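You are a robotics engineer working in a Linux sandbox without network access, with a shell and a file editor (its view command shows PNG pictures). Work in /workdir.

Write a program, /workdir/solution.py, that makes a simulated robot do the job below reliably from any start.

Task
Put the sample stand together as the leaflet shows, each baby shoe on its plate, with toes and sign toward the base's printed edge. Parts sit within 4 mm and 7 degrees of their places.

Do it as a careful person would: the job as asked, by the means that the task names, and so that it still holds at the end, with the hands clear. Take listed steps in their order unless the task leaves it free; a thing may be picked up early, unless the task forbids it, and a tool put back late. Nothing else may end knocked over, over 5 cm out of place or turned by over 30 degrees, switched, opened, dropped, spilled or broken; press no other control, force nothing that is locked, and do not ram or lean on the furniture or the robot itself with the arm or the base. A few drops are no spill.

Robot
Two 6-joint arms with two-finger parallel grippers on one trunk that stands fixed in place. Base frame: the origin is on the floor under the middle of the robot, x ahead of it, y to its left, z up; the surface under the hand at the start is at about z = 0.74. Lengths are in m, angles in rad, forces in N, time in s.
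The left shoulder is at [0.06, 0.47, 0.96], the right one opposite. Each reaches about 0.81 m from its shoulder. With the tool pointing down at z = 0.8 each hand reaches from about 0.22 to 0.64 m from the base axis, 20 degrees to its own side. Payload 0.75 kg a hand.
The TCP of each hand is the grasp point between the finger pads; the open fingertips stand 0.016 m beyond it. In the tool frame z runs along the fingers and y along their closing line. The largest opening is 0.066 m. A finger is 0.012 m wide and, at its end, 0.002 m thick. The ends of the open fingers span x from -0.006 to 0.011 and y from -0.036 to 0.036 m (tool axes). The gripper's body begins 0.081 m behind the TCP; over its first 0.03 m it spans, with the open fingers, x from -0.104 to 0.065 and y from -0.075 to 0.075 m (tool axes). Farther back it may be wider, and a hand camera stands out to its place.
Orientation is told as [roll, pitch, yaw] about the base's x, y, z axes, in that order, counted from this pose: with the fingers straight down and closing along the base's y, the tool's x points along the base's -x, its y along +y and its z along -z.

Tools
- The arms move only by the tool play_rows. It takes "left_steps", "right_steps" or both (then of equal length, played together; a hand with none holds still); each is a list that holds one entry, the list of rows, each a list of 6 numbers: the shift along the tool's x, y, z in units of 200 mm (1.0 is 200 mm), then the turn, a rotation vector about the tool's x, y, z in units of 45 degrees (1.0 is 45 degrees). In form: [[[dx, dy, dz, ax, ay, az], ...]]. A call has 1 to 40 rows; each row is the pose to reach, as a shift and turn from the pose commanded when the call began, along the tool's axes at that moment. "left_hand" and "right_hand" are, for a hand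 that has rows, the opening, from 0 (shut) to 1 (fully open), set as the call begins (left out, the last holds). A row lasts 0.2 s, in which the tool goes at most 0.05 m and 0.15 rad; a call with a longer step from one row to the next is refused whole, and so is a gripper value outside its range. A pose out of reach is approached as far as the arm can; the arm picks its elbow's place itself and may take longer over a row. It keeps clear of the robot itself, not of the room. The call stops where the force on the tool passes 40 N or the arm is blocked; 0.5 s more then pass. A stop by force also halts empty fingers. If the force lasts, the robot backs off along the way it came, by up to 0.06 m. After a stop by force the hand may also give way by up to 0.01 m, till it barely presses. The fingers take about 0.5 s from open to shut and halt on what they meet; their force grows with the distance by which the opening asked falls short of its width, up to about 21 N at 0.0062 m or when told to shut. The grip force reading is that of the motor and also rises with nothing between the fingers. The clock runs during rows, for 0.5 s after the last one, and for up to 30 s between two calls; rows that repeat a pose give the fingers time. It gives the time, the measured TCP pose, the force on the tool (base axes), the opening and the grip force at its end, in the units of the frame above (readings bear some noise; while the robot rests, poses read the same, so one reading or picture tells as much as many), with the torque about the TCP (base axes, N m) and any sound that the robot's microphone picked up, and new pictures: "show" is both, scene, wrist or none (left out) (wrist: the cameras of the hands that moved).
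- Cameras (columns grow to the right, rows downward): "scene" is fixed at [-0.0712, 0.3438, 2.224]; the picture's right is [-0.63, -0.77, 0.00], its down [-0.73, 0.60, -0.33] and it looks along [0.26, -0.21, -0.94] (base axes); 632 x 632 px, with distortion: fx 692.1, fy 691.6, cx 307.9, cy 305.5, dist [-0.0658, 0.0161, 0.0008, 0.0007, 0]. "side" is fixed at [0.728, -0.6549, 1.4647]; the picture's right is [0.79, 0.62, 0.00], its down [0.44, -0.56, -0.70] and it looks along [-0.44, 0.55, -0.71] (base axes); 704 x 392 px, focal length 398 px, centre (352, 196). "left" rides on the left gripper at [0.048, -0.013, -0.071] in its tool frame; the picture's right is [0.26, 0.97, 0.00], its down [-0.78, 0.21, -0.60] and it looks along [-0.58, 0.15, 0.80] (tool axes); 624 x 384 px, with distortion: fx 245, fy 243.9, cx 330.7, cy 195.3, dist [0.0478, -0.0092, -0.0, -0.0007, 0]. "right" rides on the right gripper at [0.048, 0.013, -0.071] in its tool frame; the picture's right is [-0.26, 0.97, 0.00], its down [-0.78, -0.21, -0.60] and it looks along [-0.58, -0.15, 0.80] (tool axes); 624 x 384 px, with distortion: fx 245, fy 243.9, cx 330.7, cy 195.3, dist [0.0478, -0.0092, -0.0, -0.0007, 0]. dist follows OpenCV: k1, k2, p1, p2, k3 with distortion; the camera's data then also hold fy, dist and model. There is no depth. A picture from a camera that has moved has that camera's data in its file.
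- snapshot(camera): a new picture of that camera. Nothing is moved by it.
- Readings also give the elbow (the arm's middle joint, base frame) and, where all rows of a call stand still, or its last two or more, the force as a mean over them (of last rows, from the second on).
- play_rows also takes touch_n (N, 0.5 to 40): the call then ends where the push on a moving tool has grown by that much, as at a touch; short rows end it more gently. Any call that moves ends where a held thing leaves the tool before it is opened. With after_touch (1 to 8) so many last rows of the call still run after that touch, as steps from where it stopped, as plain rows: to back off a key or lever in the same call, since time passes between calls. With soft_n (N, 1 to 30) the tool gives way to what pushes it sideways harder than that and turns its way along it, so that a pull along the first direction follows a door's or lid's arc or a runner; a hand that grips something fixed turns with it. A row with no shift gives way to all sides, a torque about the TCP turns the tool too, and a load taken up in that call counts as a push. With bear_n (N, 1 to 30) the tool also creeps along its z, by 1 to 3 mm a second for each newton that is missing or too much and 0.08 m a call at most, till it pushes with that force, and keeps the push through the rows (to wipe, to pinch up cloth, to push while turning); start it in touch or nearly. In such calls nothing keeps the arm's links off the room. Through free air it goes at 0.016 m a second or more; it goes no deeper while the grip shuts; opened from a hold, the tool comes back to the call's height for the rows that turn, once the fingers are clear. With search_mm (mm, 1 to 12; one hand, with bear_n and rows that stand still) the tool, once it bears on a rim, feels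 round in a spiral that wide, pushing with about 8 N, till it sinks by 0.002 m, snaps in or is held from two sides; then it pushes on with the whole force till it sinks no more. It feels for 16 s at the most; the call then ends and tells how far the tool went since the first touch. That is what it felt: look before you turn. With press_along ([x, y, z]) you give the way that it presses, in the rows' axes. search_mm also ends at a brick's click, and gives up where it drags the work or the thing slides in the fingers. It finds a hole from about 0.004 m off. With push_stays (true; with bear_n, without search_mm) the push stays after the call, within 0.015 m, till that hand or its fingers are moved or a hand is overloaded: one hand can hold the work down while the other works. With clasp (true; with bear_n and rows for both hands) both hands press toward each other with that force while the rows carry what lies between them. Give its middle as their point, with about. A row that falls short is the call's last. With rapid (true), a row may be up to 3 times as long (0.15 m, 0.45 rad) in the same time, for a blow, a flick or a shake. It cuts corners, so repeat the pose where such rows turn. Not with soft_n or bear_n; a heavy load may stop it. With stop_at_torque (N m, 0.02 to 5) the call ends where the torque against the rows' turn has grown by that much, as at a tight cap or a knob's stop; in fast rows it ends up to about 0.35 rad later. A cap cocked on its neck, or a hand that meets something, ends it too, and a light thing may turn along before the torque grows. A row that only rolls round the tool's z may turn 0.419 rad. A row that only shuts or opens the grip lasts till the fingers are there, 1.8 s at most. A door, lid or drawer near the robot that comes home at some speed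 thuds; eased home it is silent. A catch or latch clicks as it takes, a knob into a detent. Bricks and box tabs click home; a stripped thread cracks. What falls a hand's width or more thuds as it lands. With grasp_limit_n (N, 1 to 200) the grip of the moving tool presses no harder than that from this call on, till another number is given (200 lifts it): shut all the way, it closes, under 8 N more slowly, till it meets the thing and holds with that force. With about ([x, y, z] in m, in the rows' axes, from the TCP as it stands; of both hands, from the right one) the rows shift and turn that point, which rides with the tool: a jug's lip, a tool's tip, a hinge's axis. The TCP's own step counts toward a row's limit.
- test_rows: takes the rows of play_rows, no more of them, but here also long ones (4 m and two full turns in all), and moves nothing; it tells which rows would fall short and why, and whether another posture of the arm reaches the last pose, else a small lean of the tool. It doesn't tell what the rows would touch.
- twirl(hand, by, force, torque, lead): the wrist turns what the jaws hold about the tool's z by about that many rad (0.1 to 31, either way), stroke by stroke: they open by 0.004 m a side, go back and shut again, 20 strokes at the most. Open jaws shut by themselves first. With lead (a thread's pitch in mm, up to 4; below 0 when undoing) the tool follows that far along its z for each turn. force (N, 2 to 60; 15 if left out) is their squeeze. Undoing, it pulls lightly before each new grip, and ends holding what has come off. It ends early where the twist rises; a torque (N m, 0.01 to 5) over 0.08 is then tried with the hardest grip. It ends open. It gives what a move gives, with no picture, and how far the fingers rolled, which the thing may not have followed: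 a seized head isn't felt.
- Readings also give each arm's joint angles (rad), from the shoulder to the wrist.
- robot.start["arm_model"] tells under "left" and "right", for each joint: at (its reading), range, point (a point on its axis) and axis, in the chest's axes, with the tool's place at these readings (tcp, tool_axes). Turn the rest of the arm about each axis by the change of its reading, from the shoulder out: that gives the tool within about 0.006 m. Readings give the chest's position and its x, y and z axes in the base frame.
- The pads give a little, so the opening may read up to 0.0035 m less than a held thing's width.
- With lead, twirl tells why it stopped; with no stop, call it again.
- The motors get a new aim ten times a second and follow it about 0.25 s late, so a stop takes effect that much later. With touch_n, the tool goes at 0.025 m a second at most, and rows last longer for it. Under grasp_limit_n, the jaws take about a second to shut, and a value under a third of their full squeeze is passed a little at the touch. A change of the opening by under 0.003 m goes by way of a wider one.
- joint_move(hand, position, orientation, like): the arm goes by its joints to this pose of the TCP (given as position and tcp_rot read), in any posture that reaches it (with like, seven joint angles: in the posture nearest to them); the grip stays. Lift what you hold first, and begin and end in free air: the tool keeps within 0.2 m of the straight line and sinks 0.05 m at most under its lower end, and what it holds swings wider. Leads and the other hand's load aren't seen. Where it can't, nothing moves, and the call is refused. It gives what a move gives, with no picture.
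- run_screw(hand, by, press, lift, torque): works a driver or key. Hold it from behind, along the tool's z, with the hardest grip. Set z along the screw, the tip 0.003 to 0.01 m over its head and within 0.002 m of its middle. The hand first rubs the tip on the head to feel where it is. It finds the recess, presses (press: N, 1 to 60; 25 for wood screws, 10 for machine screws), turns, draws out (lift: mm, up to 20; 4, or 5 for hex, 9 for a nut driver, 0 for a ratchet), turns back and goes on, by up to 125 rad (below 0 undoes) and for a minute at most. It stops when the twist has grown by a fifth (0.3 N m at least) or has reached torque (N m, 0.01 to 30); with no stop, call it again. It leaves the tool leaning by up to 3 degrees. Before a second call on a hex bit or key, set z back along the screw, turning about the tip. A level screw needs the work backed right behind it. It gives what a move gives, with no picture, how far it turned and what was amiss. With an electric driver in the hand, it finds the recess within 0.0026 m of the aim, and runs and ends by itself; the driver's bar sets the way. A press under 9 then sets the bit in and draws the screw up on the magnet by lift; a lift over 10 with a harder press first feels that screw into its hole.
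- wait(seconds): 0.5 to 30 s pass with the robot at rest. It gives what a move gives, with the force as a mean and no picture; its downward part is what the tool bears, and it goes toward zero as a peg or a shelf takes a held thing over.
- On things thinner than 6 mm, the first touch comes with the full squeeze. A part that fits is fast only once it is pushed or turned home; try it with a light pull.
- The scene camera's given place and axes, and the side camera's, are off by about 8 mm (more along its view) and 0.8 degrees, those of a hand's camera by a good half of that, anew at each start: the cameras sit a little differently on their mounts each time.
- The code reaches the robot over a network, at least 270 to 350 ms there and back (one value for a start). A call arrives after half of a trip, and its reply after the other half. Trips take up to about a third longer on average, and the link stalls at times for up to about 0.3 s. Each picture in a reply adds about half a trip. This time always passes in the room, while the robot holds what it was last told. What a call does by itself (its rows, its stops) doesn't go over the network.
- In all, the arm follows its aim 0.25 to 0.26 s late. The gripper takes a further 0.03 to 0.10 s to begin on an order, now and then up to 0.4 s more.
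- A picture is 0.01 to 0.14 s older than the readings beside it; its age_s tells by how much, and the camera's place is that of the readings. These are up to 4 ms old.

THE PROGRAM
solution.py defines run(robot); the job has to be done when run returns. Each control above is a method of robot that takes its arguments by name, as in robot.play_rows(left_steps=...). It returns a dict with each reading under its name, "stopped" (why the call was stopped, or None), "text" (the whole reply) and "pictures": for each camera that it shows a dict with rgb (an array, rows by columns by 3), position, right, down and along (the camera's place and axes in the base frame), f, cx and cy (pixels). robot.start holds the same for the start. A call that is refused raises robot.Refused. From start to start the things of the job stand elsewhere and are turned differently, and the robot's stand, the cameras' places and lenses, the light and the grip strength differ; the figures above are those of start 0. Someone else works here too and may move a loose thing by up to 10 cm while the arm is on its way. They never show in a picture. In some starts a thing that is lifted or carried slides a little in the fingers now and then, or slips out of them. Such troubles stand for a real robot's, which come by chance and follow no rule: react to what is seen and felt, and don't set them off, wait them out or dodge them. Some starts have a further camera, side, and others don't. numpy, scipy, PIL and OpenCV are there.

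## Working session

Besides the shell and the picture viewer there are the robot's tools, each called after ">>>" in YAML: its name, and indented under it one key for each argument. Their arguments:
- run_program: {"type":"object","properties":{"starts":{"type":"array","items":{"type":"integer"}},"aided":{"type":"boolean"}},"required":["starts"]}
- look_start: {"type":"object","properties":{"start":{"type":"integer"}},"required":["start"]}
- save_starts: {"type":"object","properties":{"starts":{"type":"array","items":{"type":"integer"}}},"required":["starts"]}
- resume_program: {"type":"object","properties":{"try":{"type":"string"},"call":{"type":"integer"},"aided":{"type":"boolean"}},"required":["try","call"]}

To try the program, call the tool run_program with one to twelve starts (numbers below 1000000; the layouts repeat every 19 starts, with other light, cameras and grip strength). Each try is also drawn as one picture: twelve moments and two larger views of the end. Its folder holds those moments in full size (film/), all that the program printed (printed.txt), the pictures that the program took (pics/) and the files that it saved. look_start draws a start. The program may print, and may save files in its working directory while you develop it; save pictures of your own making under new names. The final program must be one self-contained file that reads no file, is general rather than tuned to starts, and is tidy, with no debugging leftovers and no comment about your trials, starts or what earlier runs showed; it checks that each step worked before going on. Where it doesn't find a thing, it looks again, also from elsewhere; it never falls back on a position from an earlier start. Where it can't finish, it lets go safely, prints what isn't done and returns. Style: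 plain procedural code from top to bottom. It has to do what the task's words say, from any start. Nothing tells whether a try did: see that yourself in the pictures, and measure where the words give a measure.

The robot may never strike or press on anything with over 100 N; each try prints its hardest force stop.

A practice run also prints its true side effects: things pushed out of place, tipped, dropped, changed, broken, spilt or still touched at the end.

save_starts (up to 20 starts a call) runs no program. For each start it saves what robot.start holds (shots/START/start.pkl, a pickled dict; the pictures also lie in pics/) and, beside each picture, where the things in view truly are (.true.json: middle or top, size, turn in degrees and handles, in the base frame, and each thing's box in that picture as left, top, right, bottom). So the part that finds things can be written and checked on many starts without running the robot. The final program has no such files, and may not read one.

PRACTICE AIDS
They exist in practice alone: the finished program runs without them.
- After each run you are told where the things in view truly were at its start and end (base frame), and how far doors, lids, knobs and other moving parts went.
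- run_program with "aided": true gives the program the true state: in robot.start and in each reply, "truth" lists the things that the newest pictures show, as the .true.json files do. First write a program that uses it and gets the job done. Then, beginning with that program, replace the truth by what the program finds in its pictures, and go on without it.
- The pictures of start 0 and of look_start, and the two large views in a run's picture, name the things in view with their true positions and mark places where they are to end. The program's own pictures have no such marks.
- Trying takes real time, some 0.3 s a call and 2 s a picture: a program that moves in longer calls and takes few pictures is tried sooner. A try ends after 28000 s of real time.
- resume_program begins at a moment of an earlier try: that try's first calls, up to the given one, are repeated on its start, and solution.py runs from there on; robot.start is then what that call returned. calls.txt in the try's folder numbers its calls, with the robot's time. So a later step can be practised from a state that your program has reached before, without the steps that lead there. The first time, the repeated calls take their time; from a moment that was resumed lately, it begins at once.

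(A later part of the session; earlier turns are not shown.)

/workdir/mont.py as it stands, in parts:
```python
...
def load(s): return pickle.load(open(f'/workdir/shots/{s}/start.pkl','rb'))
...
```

View /workdir/v/s0_scene.png

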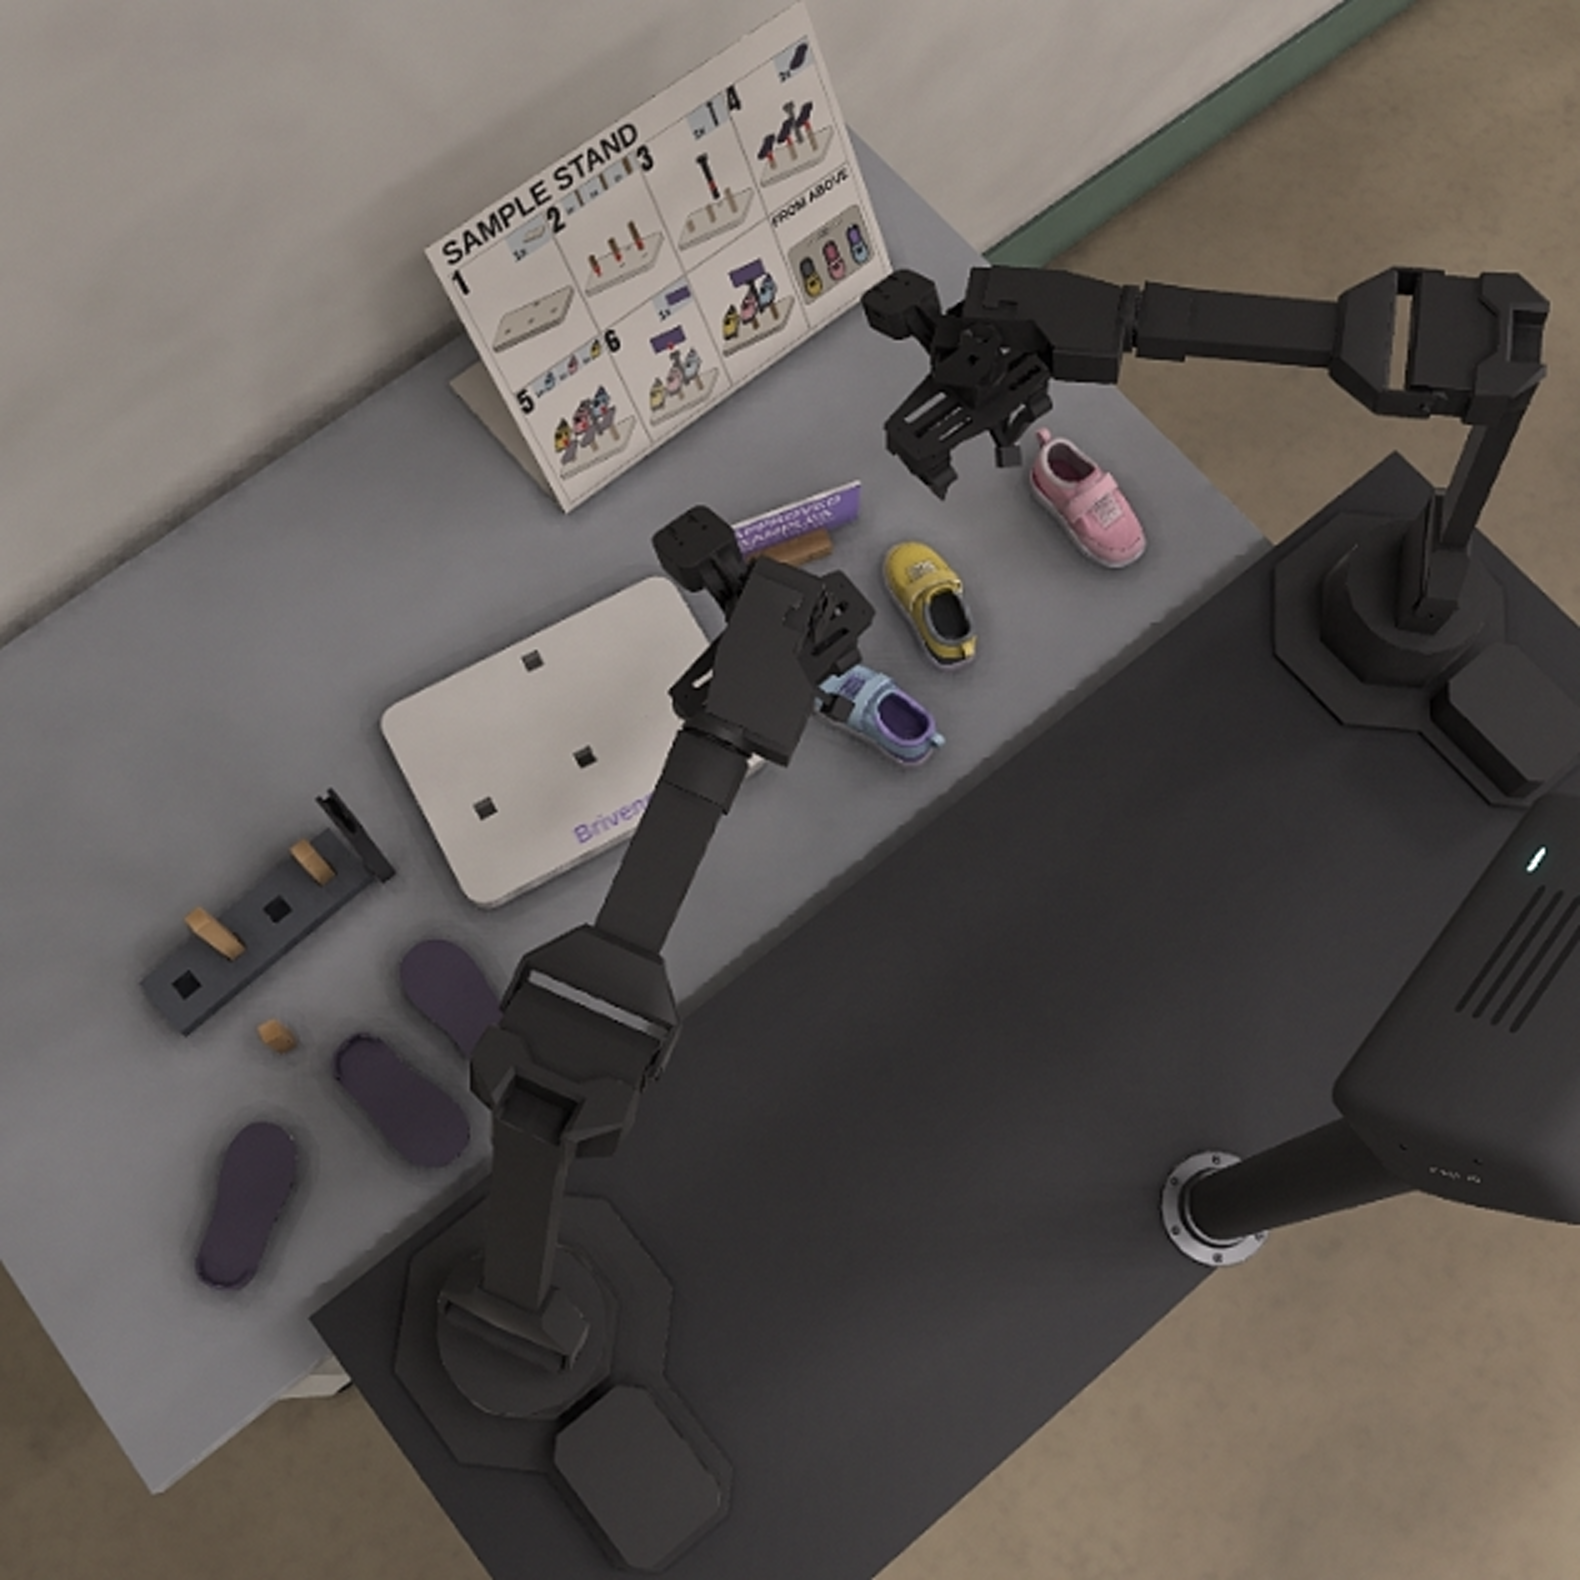

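View /workdir/v/s0_side.png

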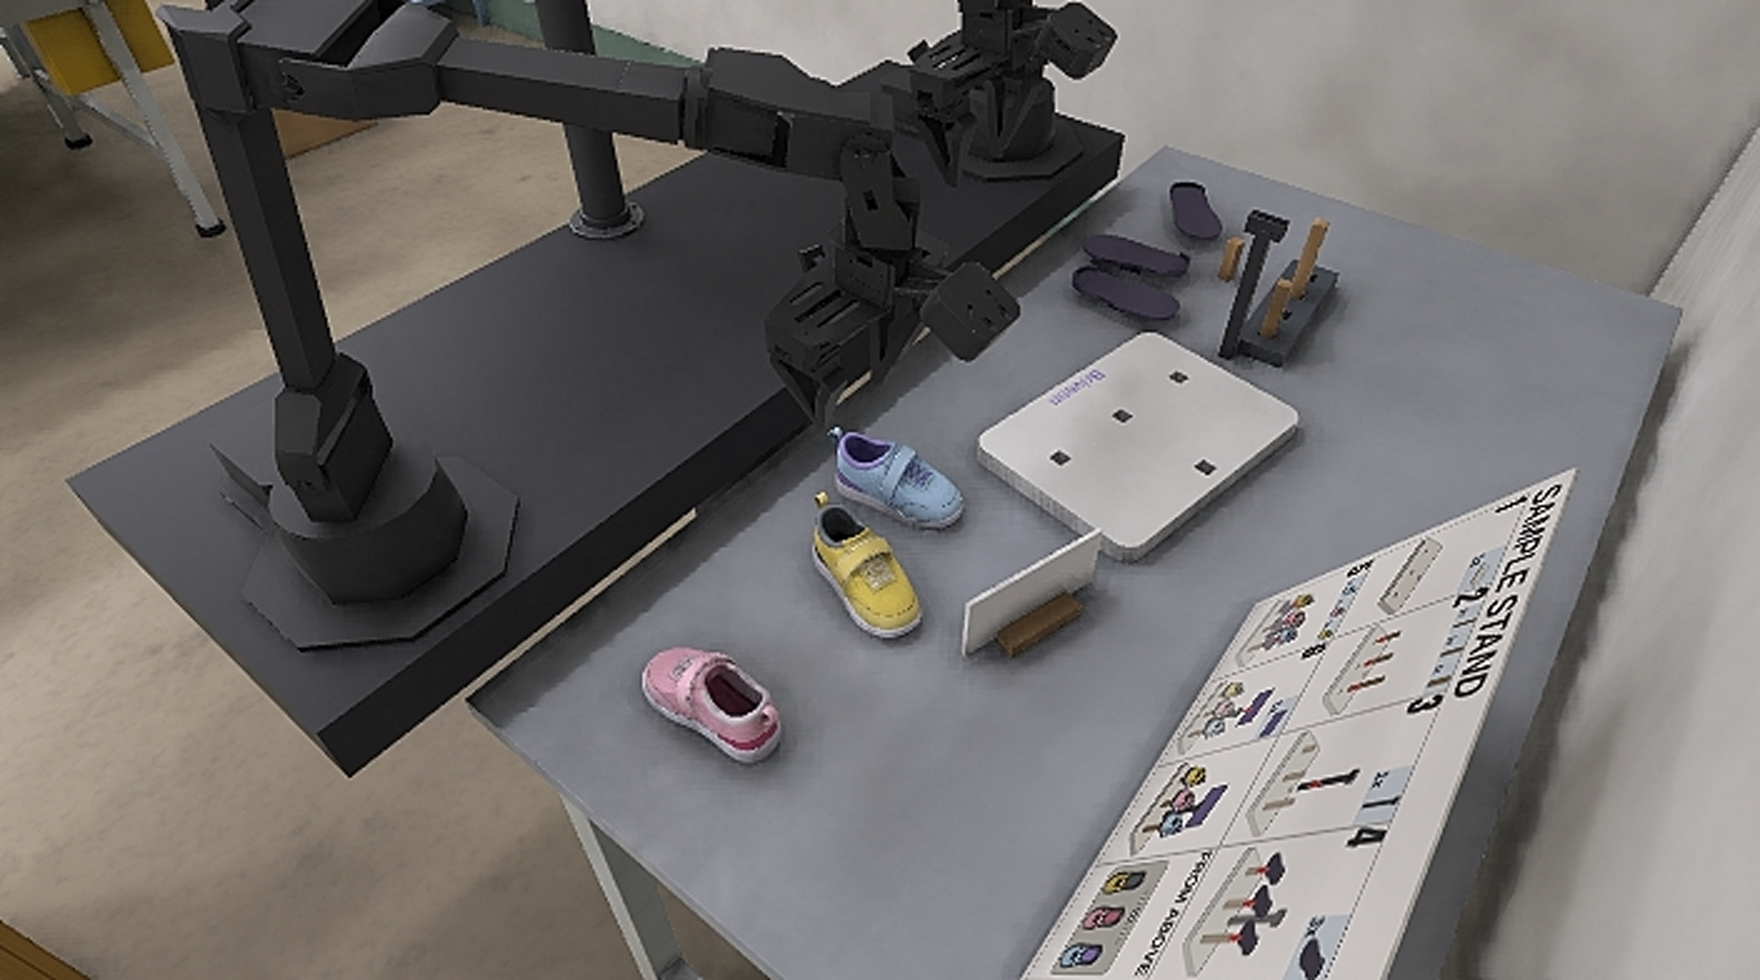

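View /workdir/v/sc0.png

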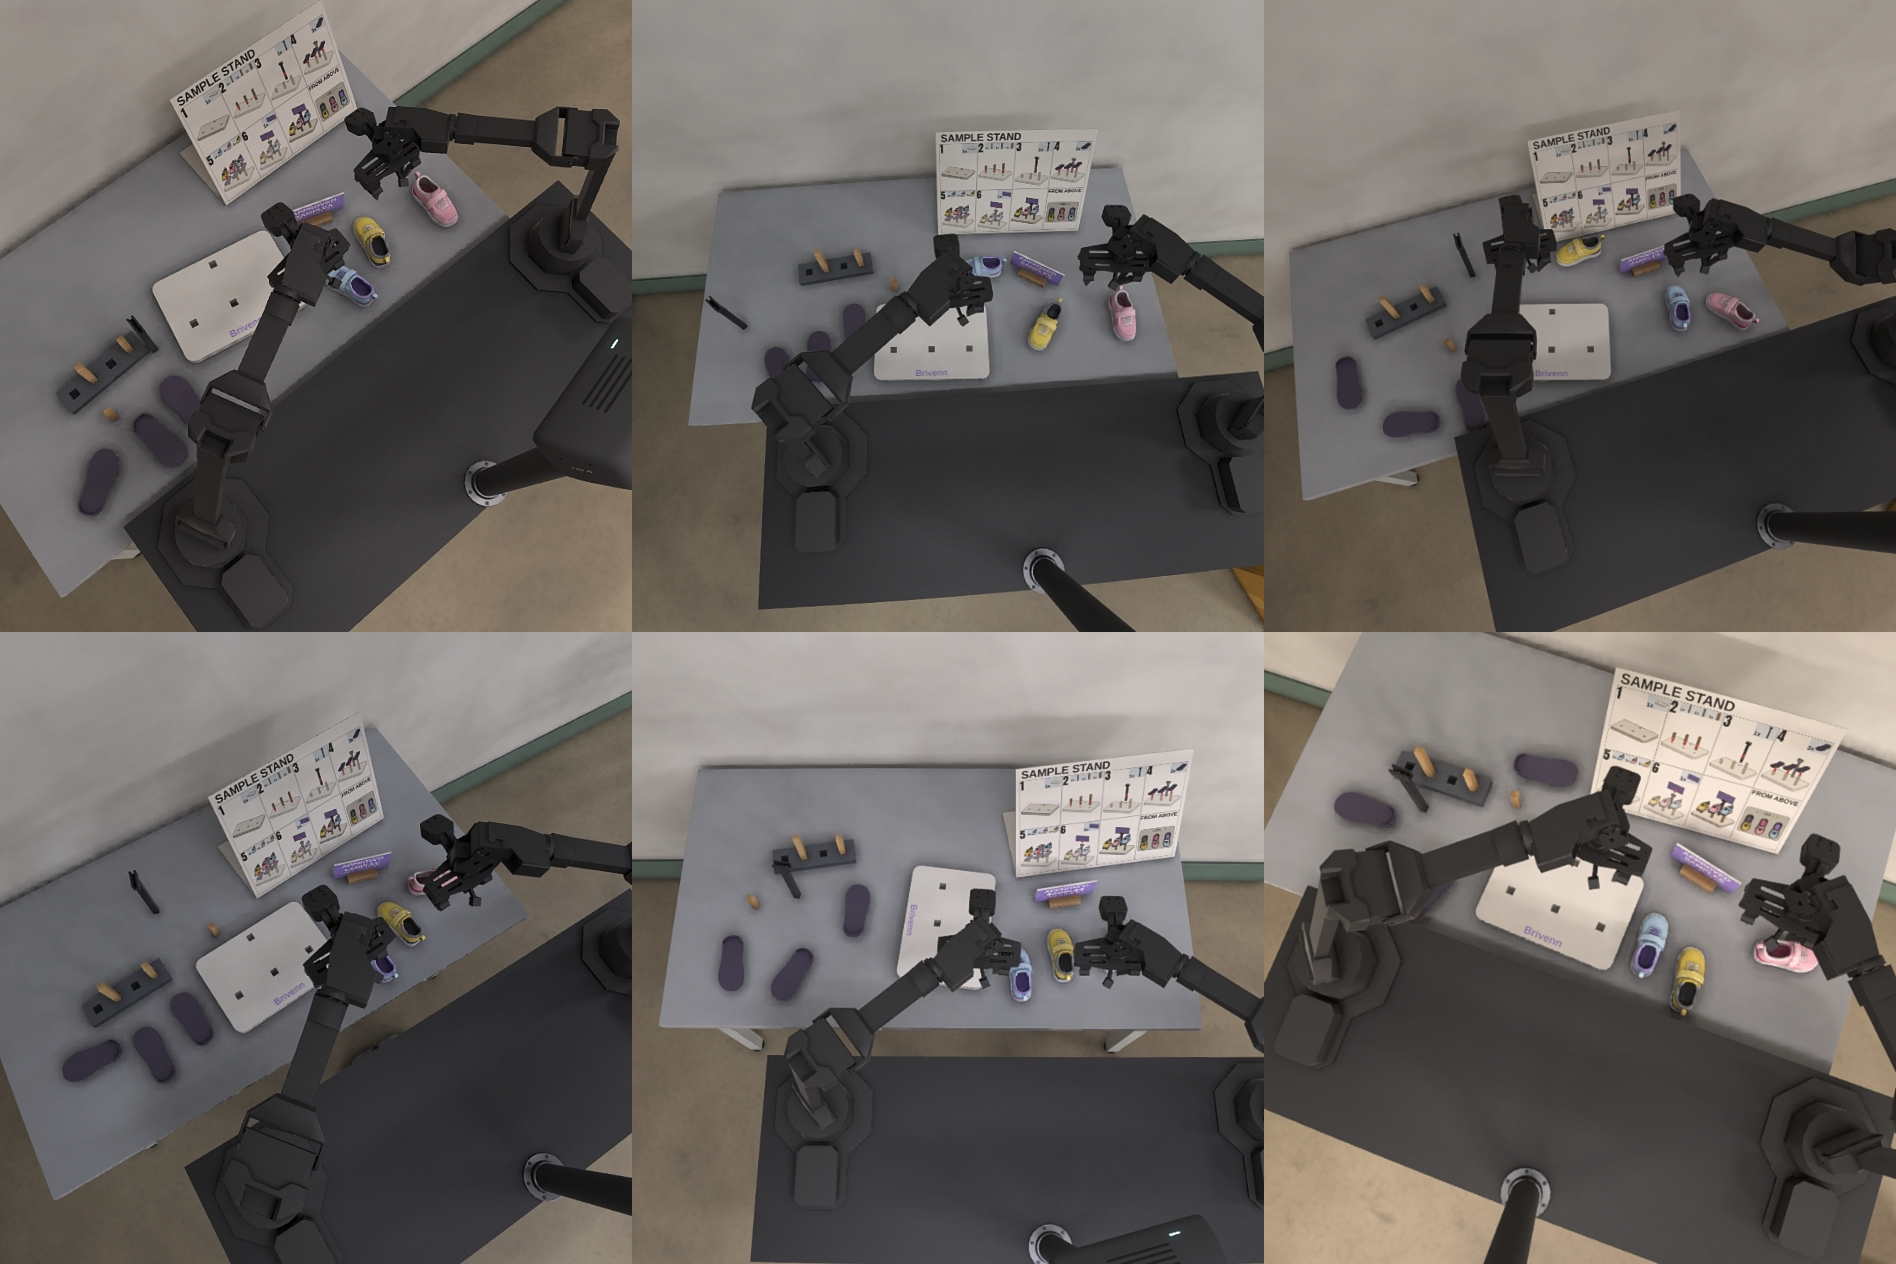

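View /workdir/v/sc6.png

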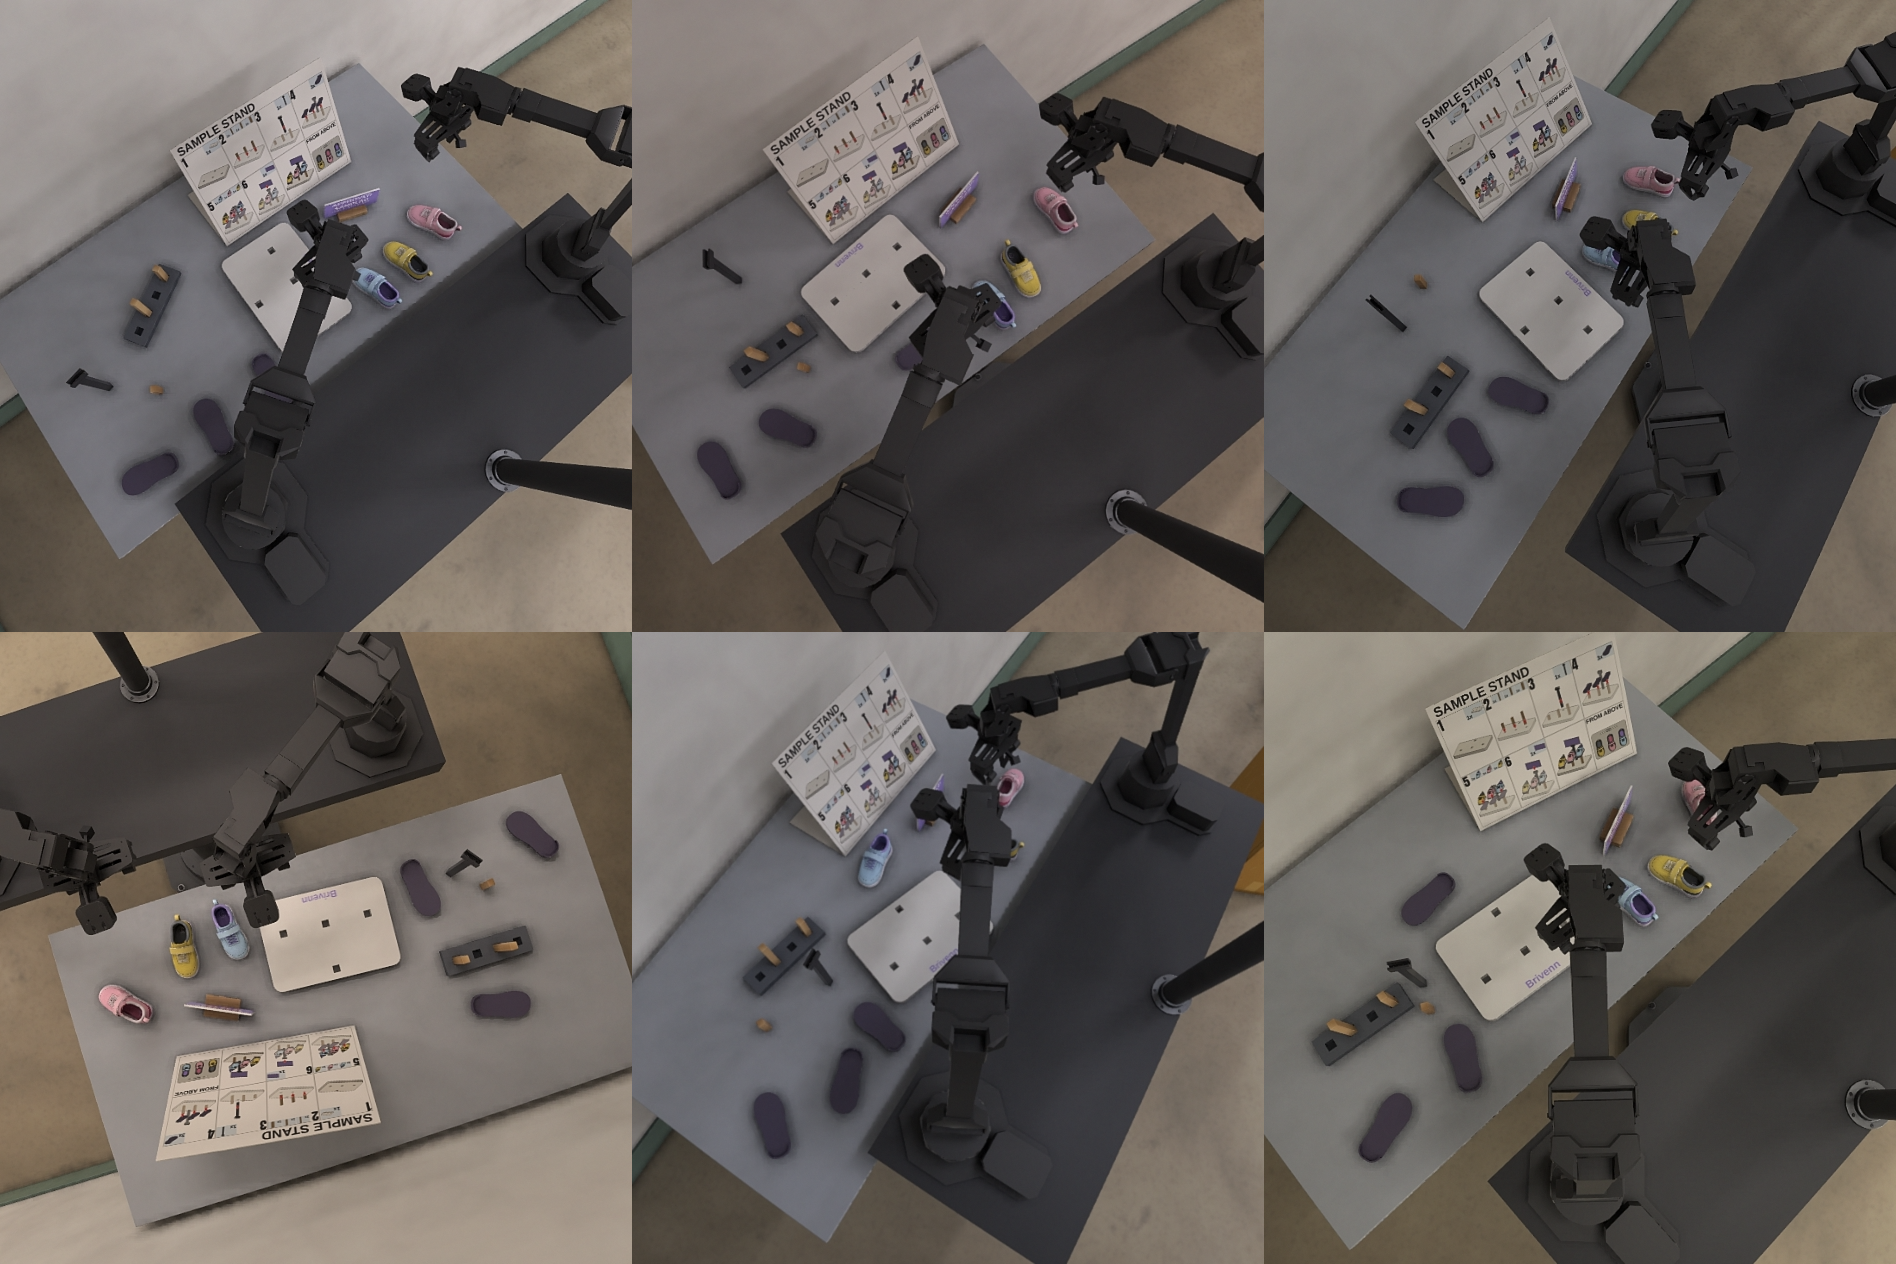

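View /workdir/v/sc12.png

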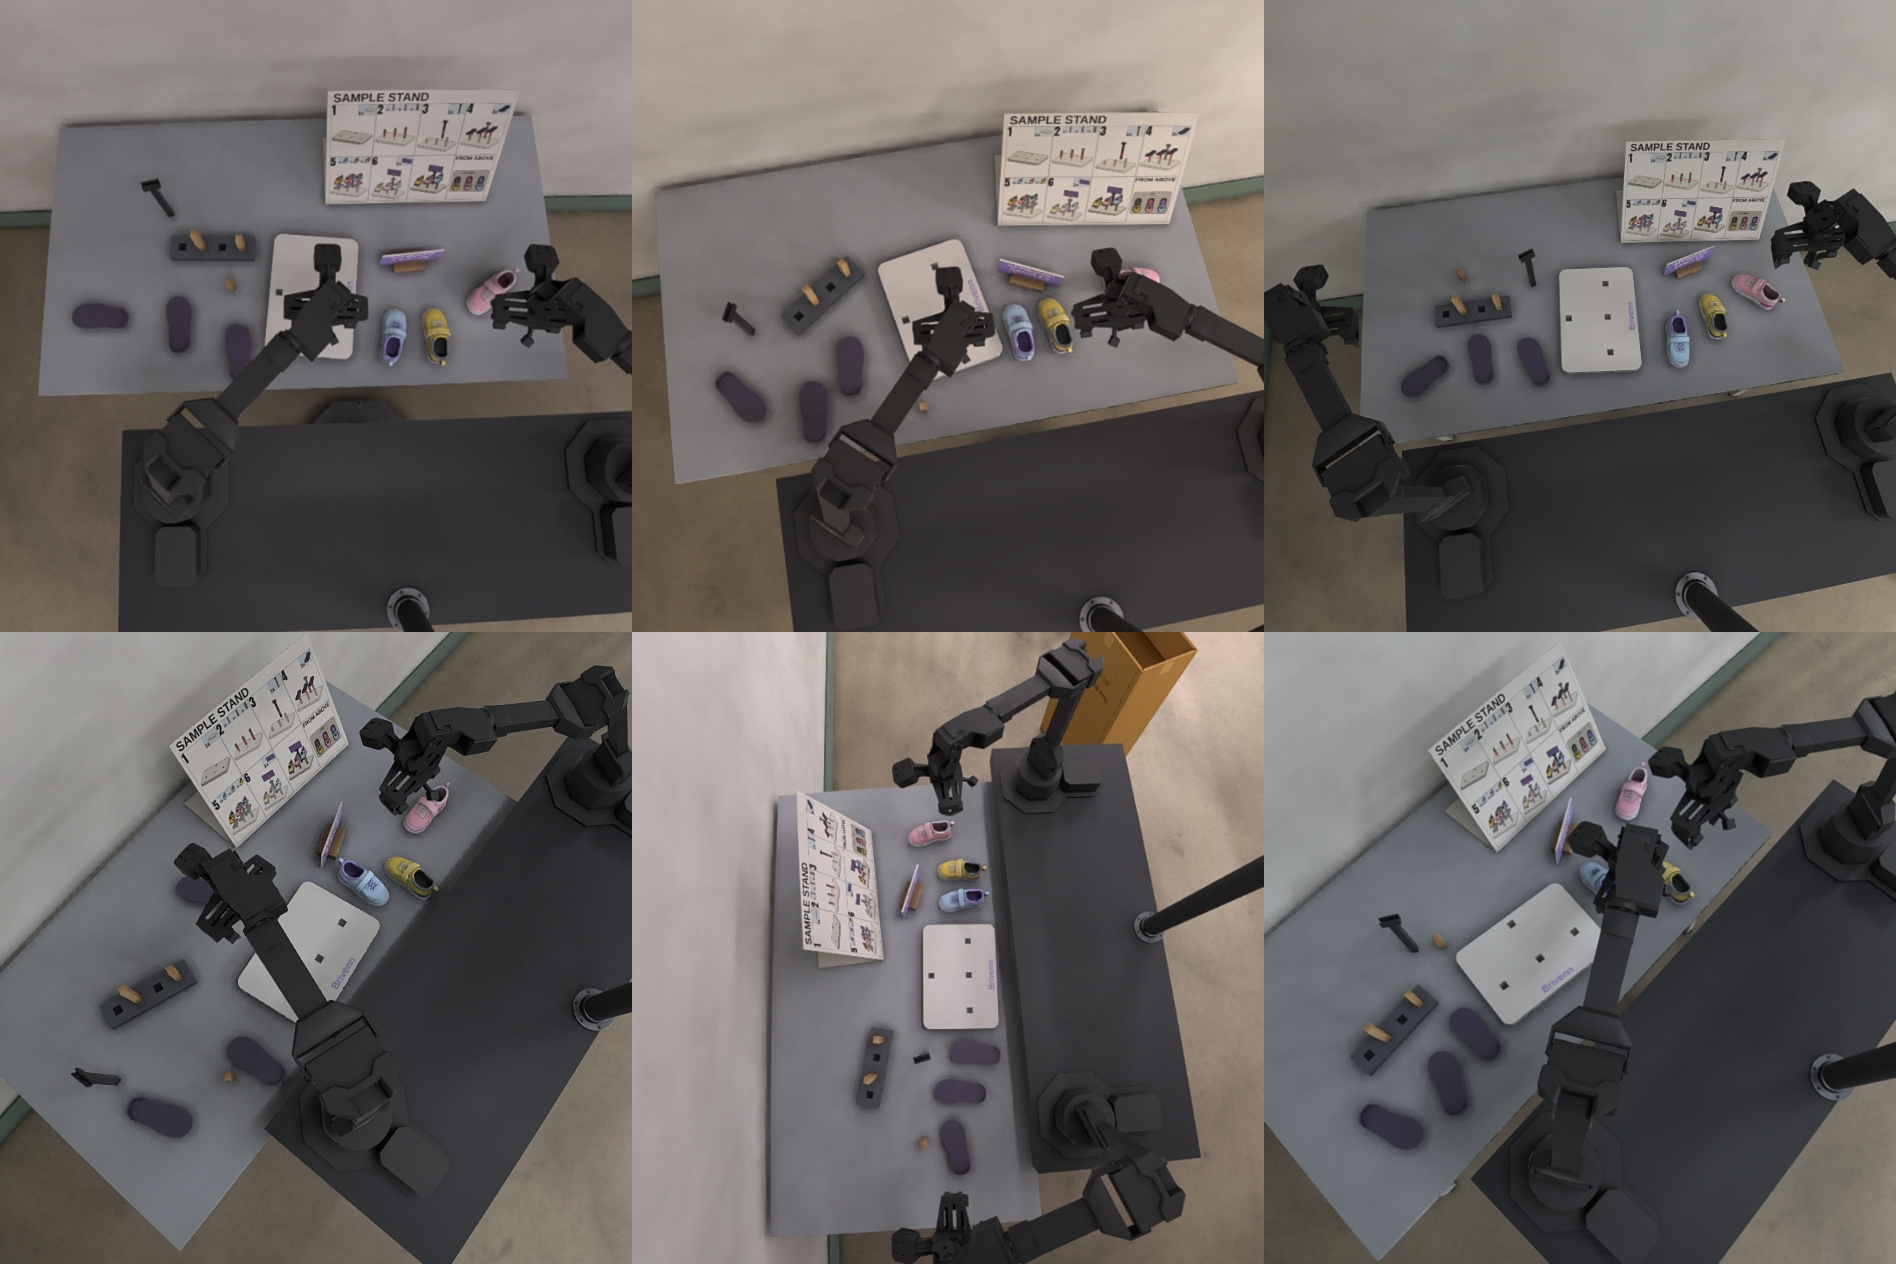

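```bash
cd /workdir; cat > tr.py <<'E'
import json,glob,numpy as np
def truth(s):
    T={}
    for f in glob.glob(f'/workdir/shots/{s}/pics/*.true.json'):
        for t in json.load(open(f))['things']:
            T[(t['name'],tuple(t['centre']))]=t
    return list(T.values())
if __name__=='__main__':
    import collections
    D=collections.defaultdict(list)
    for s in range(19):
        for t in truth(s):
            if t['name']!='shoe strap': D[t['name']].append((s,t))
    for n,L in D.items():
        print(n, set(tuple(t['size']) for s,t in L), set(tuple(t['foot_top_z']) for s,t in L))
        print('   ', ' '.join('%d:(%.2f,%.2f,%d)'%(s,t['centre'][0],t['centre'][1],t['yaw']) for s,t in L))
E
python3 tr.py
```

```text
stand base {(0.3, 0.21, 0.024)} {(0.74, 0.764)}
    0:(0.46,0.14,-100) 1:(0.34,0.20,-93) 2:(0.36,0.33,-107) 3:(0.48,0.24,-86) 4:(0.51,0.21,173) 5:(0.34,0.14,-93) 6:(0.44,0.11,-2) 7:(0.53,0.14,97) 8:(0.49,0.19,-13) 9:(0.46,0.24,-94) 10:(0.35,0.14,-108) 11:(0.49,0.26,-96) 12:(0.48,0.17,-6) 13:(0.50,0.20,10) 14:(0.46,0.09,-6) 15:(0.34,0.26,-83) 16:(0.33,0.09,-93) 17:(0.43,0.19,-98) 18:(0.52,0.27,-170)
short post {(0.016, 0.016, 0.055)} {(0.74, 0.795)}
    0:(0.40,0.50,-14) 1:(0.50,0.30,8) 2:(0.42,0.58,-148) 3:(0.62,0.32,108) 4:(0.57,0.69,-108) 5:(0.51,0.30,-82) 6:(0.42,0.51,58) 7:(0.45,0.39,42) 8:(0.79,0.31,-57) 9:(0.46,0.62,-83) 10:(0.53,0.51,157) 11:(0.51,0.49,-30) 12:(0.51,0.37,85) 13:(0.28,0.28,82) 14:(0.65,0.45,-57) 15:(0.30,0.58,140) 16:(0.46,0.53,-167) 17:(0.60,0.32,-102) 18:(0.74,0.67,71)
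shoe plate {(0.062, 0.14, 0.025)} {(0.74, 0.765)}
    0:(0.30,0.61,-144) 0:(0.29,0.46,99) 0:(0.32,0.36,-88) 1:(0.28,0.61,-74) 1:(0.32,0.51,-94) 1:(0.39,0.41,-89) 2:(0.41,0.85,90) 2:(0.26,0.71,-13) 2:(0.26,0.56,-90) 3:(0.49,0.70,-3) 3:(0.43,0.57,-87) 3:(0.46,0.46,-85) 4:(0.41,0.73,93) 4:(0.39,0.58,60) 4:(0.55,0.43,-95) 5:(0.38,0.60,2) 5:(0.59,0.26,-173) 5:(0.28,0.40,-103) 6:(0.27,0.63,-10) 6:(0.27,0.45,-98) 6:(0.27,0.28,85) 7:(0.36,0.49,-57) 7:(0.37,0.67,-90) 7:(0.33,0.14,-180) 8:(0.46,0.69,121) 8:(0.46,0.55,-112) 8:(0.43,0.40,-77) 9:(0.38,0.77,121) 9:(0.74,0.57,-16) 9:(0.42,0.47,-82) 10:(0.39,0.67,-127) 10:(0.30,0.51,23) 10:(0.31,0.38,-100) 11:(0.39,0.70,-163) 11:(0.39,0.50,-115) 11:(0.70,0.34,4) 12:(0.45,0.70,-6) 12:(0.42,0.50,-87) 12:(0.35,0.35,-86) 13:(0.37,0.68,127) 13:(0.31,0.52,-95) 13:(0.40,0.42,-97) 14:(0.37,0.57,30) 14:(0.39,0.42,-85) 14:(0.36,0.28,-74) 15:(0.36,0.73,111) 15:(0.63,0.30,-72) 15:(0.28,0.51,-87) 16:(0.37,0.55,-170) 16:(0.35,0.41,-97) 16:(0.30,0.31,-101) 17:(0.38,0.66,110) 17:(0.35,0.52,-113) 17:(0.39,0.41,-92) 18:(0.49,0.79,11) 18:(0.41,0.64,-86) 18:(0.43,0.50,-112)
yellow baby shoe {(0.058, 0.145, 0.067)} {(0.74, 0.807)}
    0:(0.35,-0.20,-107) 1:(0.36,-0.11,55) 2:(0.60,0.17,1) 3:(0.41,-0.09,-83) 4:(0.43,-0.07,-86) 5:(0.26,-0.17,-86) 6:(0.30,-0.18,-83) 7:(0.34,-0.16,85) 8:(0.40,-0.12,-90) 9:(0.39,-0.09,-102) 10:(0.32,-0.16,-72) 11:(0.36,-0.10,-78) 12:(0.37,-0.12,-90) 13:(0.41,-0.06,-83) 14:(0.41,-0.23,-92) 15:(0.27,-0.04,-96) 16:(0.30,-0.23,-100) 17:(0.31,-0.15,-101) 18:(0.47,-0.05,-94)
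medium post {(0.016, 0.016, 0.085)} {(0.745, 0.83)}
    0:(0.49,0.39,-87) 1:(0.58,0.39,-84) 2:(0.58,0.61,-79) 3:(0.60,0.50,-86) 4:(0.72,0.48,-81) 5:(0.50,0.40,-90) 6:(0.65,0.34,-59) 7:(0.53,0.35,-89) 8:(0.59,0.45,-90) 9:(0.61,0.50,-91) 10:(0.58,0.28,-101) 11:(0.57,0.54,-96) 12:(0.61,0.34,-93) 13:(0.62,0.40,-55) 14:(0.53,0.35,-90) 15:(0.54,0.48,-111) 16:(0.56,0.25,-103) 17:(0.53,0.45,-87) 18:(0.63,0.48,-91)
pink baby shoe {(0.058, 0.145, 0.067)} {(0.74, 0.807)}
    0:(0.34,-0.38,91) 1:(0.37,-0.32,95) 2:(0.29,-0.16,-61) 3:(0.46,-0.22,159) 4:(0.45,-0.21,-135) 5:(0.38,-0.34,-169) 6:(0.34,-0.31,-72) 7:(0.42,-0.33,-94) 8:(0.47,-0.24,-79) 9:(0.48,-0.26,136) 10:(0.37,-0.35,-177) 11:(0.46,-0.26,-121) 12:(0.48,-0.27,39) 13:(0.49,-0.25,177) 14:(0.47,-0.37,-50) 15:(0.35,-0.22,-6) 16:(0.38,-0.36,-82) 17:(0.54,-0.28,20) 18:(0.41,-0.18,107)
long post {(0.016, 0.016, 0.115)} {(0.745, 0.86)}
    0:(0.49,0.49,-87) 1:(0.57,0.49,-84) 2:(0.56,0.70,-79) 3:(0.59,0.60,-86) 4:(0.70,0.58,-81) 5:(0.50,0.49,-90) 6:(0.60,0.43,-59) 7:(0.53,0.45,-89) 8:(0.59,0.55,-90) 9:(0.61,0.60,-91) 10:(0.60,0.38,-101) 11:(0.58,0.64,-96) 12:(0.62,0.45,-93) 13:(0.57,0.48,-55) 14:(0.53,0.46,-90) 15:(0.57,0.58,-111) 16:(0.59,0.35,-103) 17:(0.52,0.55,-87) 18:(0.63,0.58,-91)
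light blue baby shoe {(0.058, 0.145, 0.067)} {(0.74, 0.807)}
    0:(0.30,-0.08,-78) 1:(0.54,0.05,1) 2:(0.34,-0.03,-106) 3:(0.36,0.02,-83) 4:(0.39,0.04,-85) 5:(0.30,-0.07,-89) 6:(0.29,-0.07,-81) 7:(0.31,-0.06,-92) 8:(0.44,0.00,-85) 9:(0.38,0.02,-84) 10:(0.55,0.03,9) 11:(0.39,0.02,-91) 12:(0.37,-0.02,-104) 13:(0.41,0.03,-89) 14:(0.36,-0.11,84) 15:(0.35,0.04,92) 16:(0.30,-0.14,-88) 17:(0.42,-0.04,-102) 18:(0.47,0.06,-87)
sign post {(0.04, 0.016, 0.182)} {(0.74, 0.922)}
    0:(0.47,0.35,-179) 1:(0.42,0.72,-135) 2:(0.63,0.48,1) 3:(0.76,0.42,-13) 4:(0.60,0.59,81) 5:(0.43,0.48,-93) 6:(0.51,0.61,101) 7:(0.73,0.41,-29) 8:(0.76,0.42,-6) 9:(0.41,0.56,-143) 10:(0.47,0.35,98) 11:(0.56,0.47,-122) 12:(0.72,0.53,-78) 13:(0.53,0.64,-24) 14:(0.60,0.26,-70) 15:(0.49,0.74,5) 16:(0.44,0.30,-167) 17:(0.64,0.37,57) 18:(0.82,0.43,-180)
purple sign {(0.15, 0.005, 0.07)} {(0.746, 0.816)}
    0:(0.49,-0.13,-107) 1:(0.52,-0.10,-123) 2:(0.51,0.01,-87) 3:(0.58,-0.09,-106) 4:(0.60,-0.08,-80) 5:(0.49,-0.12,-103) 6:(0.51,-0.16,-109) 7:(0.57,-0.14,-74) 8:(0.63,-0.09,-76) 9:(0.55,-0.05,-116) 10:(0.52,-0.18,-84) 11:(0.55,-0.09,-67) 12:(0.57,-0.07,-85) 13:(0.54,-0.02,-116) 14:(0.58,-0.19,-76) 15:(0.48,-0.00,-70) 16:(0.46,-0.17,-110) 17:(0.58,-0.08,-60) 18:(0.60,0.02,-99)
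sign block {(0.08, 0.05, 0.018)} {(0.74, 0.758)}
    0:(0.49,-0.13,-107) 1:(0.52,-0.10,-123) 2:(0.51,0.01,-87) 3:(0.58,-0.09,-106) 4:(0.60,-0.08,-80) 5:(0.49,-0.12,-103) 6:(0.51,-0.16,-109) 7:(0.57,-0.14,-74) 8:(0.63,-0.09,-76) 9:(0.55,-0.05,-116) 10:(0.52,-0.18,-84) 11:(0.55,-0.09,-67) 12:(0.57,-0.07,-85) 13:(0.54,-0.02,-116) 14:(0.58,-0.19,-76) 15:(0.48,-0.00,-70) 16:(0.46,-0.17,-110) 17:(0.58,-0.08,-60) 18:(0.60,0.02,-99)
```

```bash
cd /workdir; cat > lib0.py <<'E'
import numpy as np, cv2, pickle, time
from scipy.spatial.transform import Rotation as Rot
R0=np.diag([-1.,1.,-1.])
def rpy2R(r): return Rot.from_euler('xyz',r).as_matrix()@R0
def R2rpy(R): return Rot.from_matrix(R@R0.T).as_euler('xyz')
class S: pass
def init(robot):
    S.robot=robot; S.last=robot.start; S.cmd={}; S.log=[]
    for h in('left','right'):
        S.cmd[h]=(np.array(robot.start[h+'_position']),rpy2R(robot.start[h+'_tcp_rot']))
def rows_to(h,p,R,step=0.04,astep=0.12,hold=0):
    p0,Ra=S.cmd[h]; d=Ra.T@(np.array(p)-p0); w=Rot.from_matrix(Ra.T@R).as_rotvec()
    n=int(max(1,np.ceil(np.linalg.norm(d)/step),np.ceil(np.linalg.norm(w)/astep)))
    return [[*(d*min(1,k/n)/0.2),*(w*min(1,k/n)/(np.pi/4))] for k in range(1,n+1+hold)]
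def move(h,p,R,step=0.04,astep=0.12,hold=0,grip=None,**kw):
    rows=rows_to(h,p,R,step,astep,hold)
    kw[h+'_steps']=[[[float(x) for x in r] for r in rows]]
    if grip is not None: kw[h+'_hand']=grip
    r=S.robot.play_rows(**kw); S.cmd[h]=(np.array(p,float),R); S.last=r
    return r
E
cat > solution.py <<'E'
exec(open('/workdir/lib0.py').read())
def run(robot):
    init(robot)
    out=[]
    T={t['name']:t for t in robot.start['truth']} if not isinstance(robot.start['truth'],dict) else None
    print(robot.start['truth'])
    for p,rpy in [([0.45,-0.2,1.05],[0,-0.3,0]),([0.55,-0.22,1.0],[0,-0.5,0]),([0.6,-0.12,0.98],[0,-0.5,0]),([0.6,-0.32,0.98],[0,-0.5,0])]:
        r=move('right',p,rpy2R(rpy),show='wrist'); print(r['text']); out.append(r)
    pickle.dump(out,open('out.pkl','wb'))
E
```

```text
(no output)
```

>>> look_start:
  start: 16

```text
clock: 0.0
left_position: [0.3898, 0.6182, 0.9952]
left_tcp_rot: [-0.012, 0.024, 0.003]
left_force: [-0.5, 0.0, 0.0]
left_ft_torque: [0.01, -0.04, 0.04]
left_grip_width: 0.0659
left_grasp_force: 0.0
left_joint angles: [-0.422, 0.047, 0.0, 1.731, 0.0, 1.391, -0.421]
left_elbow: [0.127, 0.5015, 1.2539]
right_position: [0.3424, -0.2836, 1.0747]
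right_tcp_rot: [-0.009, 0.01, 0.002]
right_force: [0.1, -0.3, -0.2]
right_ft_torque: [-0.01, 0.01, -0.02]
right_grip_width: 0.0662
right_grasp_force: 0.1
right_joint angles: [0.583, -0.061, 0.0, 1.593, 0.0, 1.623, 0.581]
right_elbow: [0.0937, -0.4491, 1.2626]
chest position: [-0.0001, 0.0001, 0.9601]
chest axes: [[1.0, 0.0, 0.0], [0.0, 1.0, 0.0], [0.0, 0.0, 1.0]]
pictures: runs/002_start16/pics/000_scene.png, runs/002_start16/pics/000_right.png, runs/002_start16/pics/000_left.png, runs/002_start16/pics/000_side.png
```

View /workdir/runs/002_start16/pics/000_left.png

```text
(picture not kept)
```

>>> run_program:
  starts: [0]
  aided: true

```text
start 0: the program ran to its end; ended at 7 s after 4 calls; force stops 0; side effects: none; picture: runs/003_start0/film.png
truly, at the start (base frame, m): stand base middle [0.457, 0.142, 0.752], turned -100.0 degrees; short post middle [0.396, 0.504, 0.767], turned -14.0 degrees; shoe plate middle [0.298, 0.606, 0.752], turned -144.0 degrees; yellow baby shoe middle [0.348, -0.195, 0.773], turned -107.0 degrees; medium post middle [0.495, 0.392, 0.787], turned -87.0 degrees; shoe plate middle [0.288, 0.455, 0.752], turned 99.0 degrees; pink baby shoe middle [0.338, -0.377, 0.773], turned 91.0 degrees; long post middle [0.489, 0.492, 0.802], turned -87.0 degrees; shoe plate middle [0.319, 0.364, 0.752], turned -88.0 degrees; light blue baby shoe middle [0.301, -0.084, 0.773], turned -78.0 degrees; sign post middle [0.467, 0.349, 0.831], turned -179.0 degrees; purple sign middle [0.491, -0.133, 0.781], turned -107.0 degrees; shoe strap middle [0.355, -0.197, 0.79], turned to -0.0 degrees (shut 0.0, open 110.0); shoe strap middle [0.309, -0.083, 0.79], turned to -0.0 degrees (shut 0.0, open 110.0); shoe strap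 middle [0.331, -0.377, 0.79], turned to -0.0 degrees (shut 0.0, open 110.0); sign block middle [0.491, -0.133, 0.749], turned -107.0 degrees
truly, at the end (base frame, m): stand base middle [0.457, 0.142, 0.752], turned -100.0 degrees; short post middle [0.396, 0.504, 0.767], turned -14.0 degrees; shoe plate middle [0.298, 0.606, 0.752], turned -144.0 degrees; yellow baby shoe middle [0.348, -0.195, 0.773], turned -107.0 degrees; medium post middle [0.495, 0.392, 0.787], turned -87.0 degrees; shoe plate middle [0.288, 0.455, 0.752], turned 99.0 degrees; pink baby shoe middle [0.338, -0.377, 0.773], turned 91.0 degrees; long post middle [0.489, 0.492, 0.802], turned -87.0 degrees; shoe plate middle [0.319, 0.364, 0.752], turned -88.0 degrees; light blue baby shoe middle [0.301, -0.084, 0.773], turned -78.0 degrees; sign post middle [0.467, 0.349, 0.831], turned -179.0 degrees; purple sign middle [0.491, -0.133, 0.781], turned -107.0 degrees; leaflet middle [0.747, -0.2, 0.873], turned -89.0 degrees; shoe strap middle [0.309, -0.083, 0.79], turned to -0.0 degrees (shut 0.0, open 110.0); sign block middle [0.491, -0.133, 0.749], turned -107.0 degrees; shoe strap middle [0.331, -0.377, 0.79], turned to -0.0 degrees (shut 0.0, open 110.0)
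truly, parts that move: shoe strap turns from 0 (shut) to 110 (open) degrees: -0 at the start, -0 to -0 on the way, -0 at the end; shoe strap turns from 0 (shut) to 110 (open) degrees: -0 at the start, -0 to -0 on the way, -0 at the end; shoe strap turns from 0 (shut) to 110 (open) degrees: -0 at the start, -0 to -0 on the way, -0 at the end
1]
right joints allow a turn about the tool's z of: [2.269, -3.665]
chest position: [-0.0001, -0.0, 0.9601]
chest axes: [[1.0, 0.0, 0.0], [0.0, 1.0, 0.0], [0.0, 0.0, 1.0]]
clock: 3.1
left_position: [0.2819, 0.0628, 1.052]
left_tcp_rot: [0.014, 0.007, -0.003]
left_force: [-1.9, 2.1, -1.7]
left_ft_torque: [-0.13, -0.13, 0.02]
left_grip_width: 0.0659
left_grasp_force: 0.1
left_joint angles: [1.072, 0.391, 0.0, 1.056, 0.0, 1.71, 1.066]
left_elbow: [0.1404, 0.3202, 1.2131]
right_position: [0.5459, -0.2214, 1.0006]
right_tcp_rot: [0.005, -0.487, -0.005]
right_force: [-6.3, -4.3, -0.6]
right_ft_torque: [0.02, 0.16, -0.08]
right_grip_width: 0.0659
right_grasp_force: 0.0
right_joint angles: [0.564, 0.38, 0.0, 1.321, -0.293, 1.037, 0.667]
right_elbow: [0.2014, -0.3826, 1.2155]
right joints allow a turn about the tool's z of: [2.269, -3.665]
chest position: [-0.0001, -0.0, 0.9601]
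chest axes: [[1.0, 0.0, 0.0], [0.0, 1.0, 0.0], [0.0, 0.0, 1.0]]
clock: 4.7
left_position: [0.2819, 0.0628, 1.0521]
left_tcp_rot: [0.014, 0.007, -0.003]
left_force: [-1.0, 2.3, -1.4]
left_ft_torque: [-0.07, -0.1, -0.01]
left_grip_width: 0.0659
left_grasp_force: 0.0
left_joint angles: [1.072, 0.391, 0.0, 1.056, 0.0, 1.712, 1.066]
left_elbow: [0.1404, 0.3202, 1.2131]
right_position: [0.5985, -0.1203, 0.9779]
right_tcp_rot: [-0.003, -0.491, 0.005]
right_force: [-9.7, -7.4, -3.8]
right_ft_torque: [0.0, -0.09, 0.01]
right_grip_width: 0.0659
right_grasp_force: 0.1
right_joint angles: [0.667, 0.885, 0.0, 0.518, -0.304, 1.353, 0.67]
right_elbow: [0.2711, -0.3041, 1.1056]
right joints allow a turn about the tool's z of: [2.269, -3.665]
chest position: [-0.0001, -0.0, 0.9601]
chest axes: [[1.0, 0.0, 0.0], [0.0, 1.0, 0.0], [0.0, 0.0, 1.0]]
clock: 6.6
left_position: [0.2819, 0.0628, 1.0522]
left_tcp_rot: [0.014, 0.007, -0.003]
left_force: [-1.3, 2.2, -1.5]
left_ft_torque: [-0.11, -0.11, 0.04]
left_grip_width: 0.0659
left_grasp_force: 0.1
left_joint angles: [1.072, 0.391, 0.0, 1.056, 0.0, 1.712, 1.066]
left_elbow: [0.1404, 0.3202, 1.2131]
right_position: [0.6024, -0.3223, 0.9687]
right_tcp_rot: [-0.001, -0.476, -0.004]
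right_force: [10.3, 3.8, -0.3]
right_ft_torque: [-0.14, 0.13, -0.05]
right_grip_width: 0.0659
right_grasp_force: 0.2
right_joint angles: [0.318, 0.438, 0.0, 1.337, -0.185, 0.922, 0.4]
right_elbow: [0.2329, -0.4132, 1.2053]
right joints allow a turn about the tool's z of: [2.618, -3.316]
chest position: [-0.0001, -0.0, 0.9601]
chest axes: [[1.0, 0.0, 0.0], [0.0, 1.0, 0.0], [0.0, 0.0, 1.0]]
```

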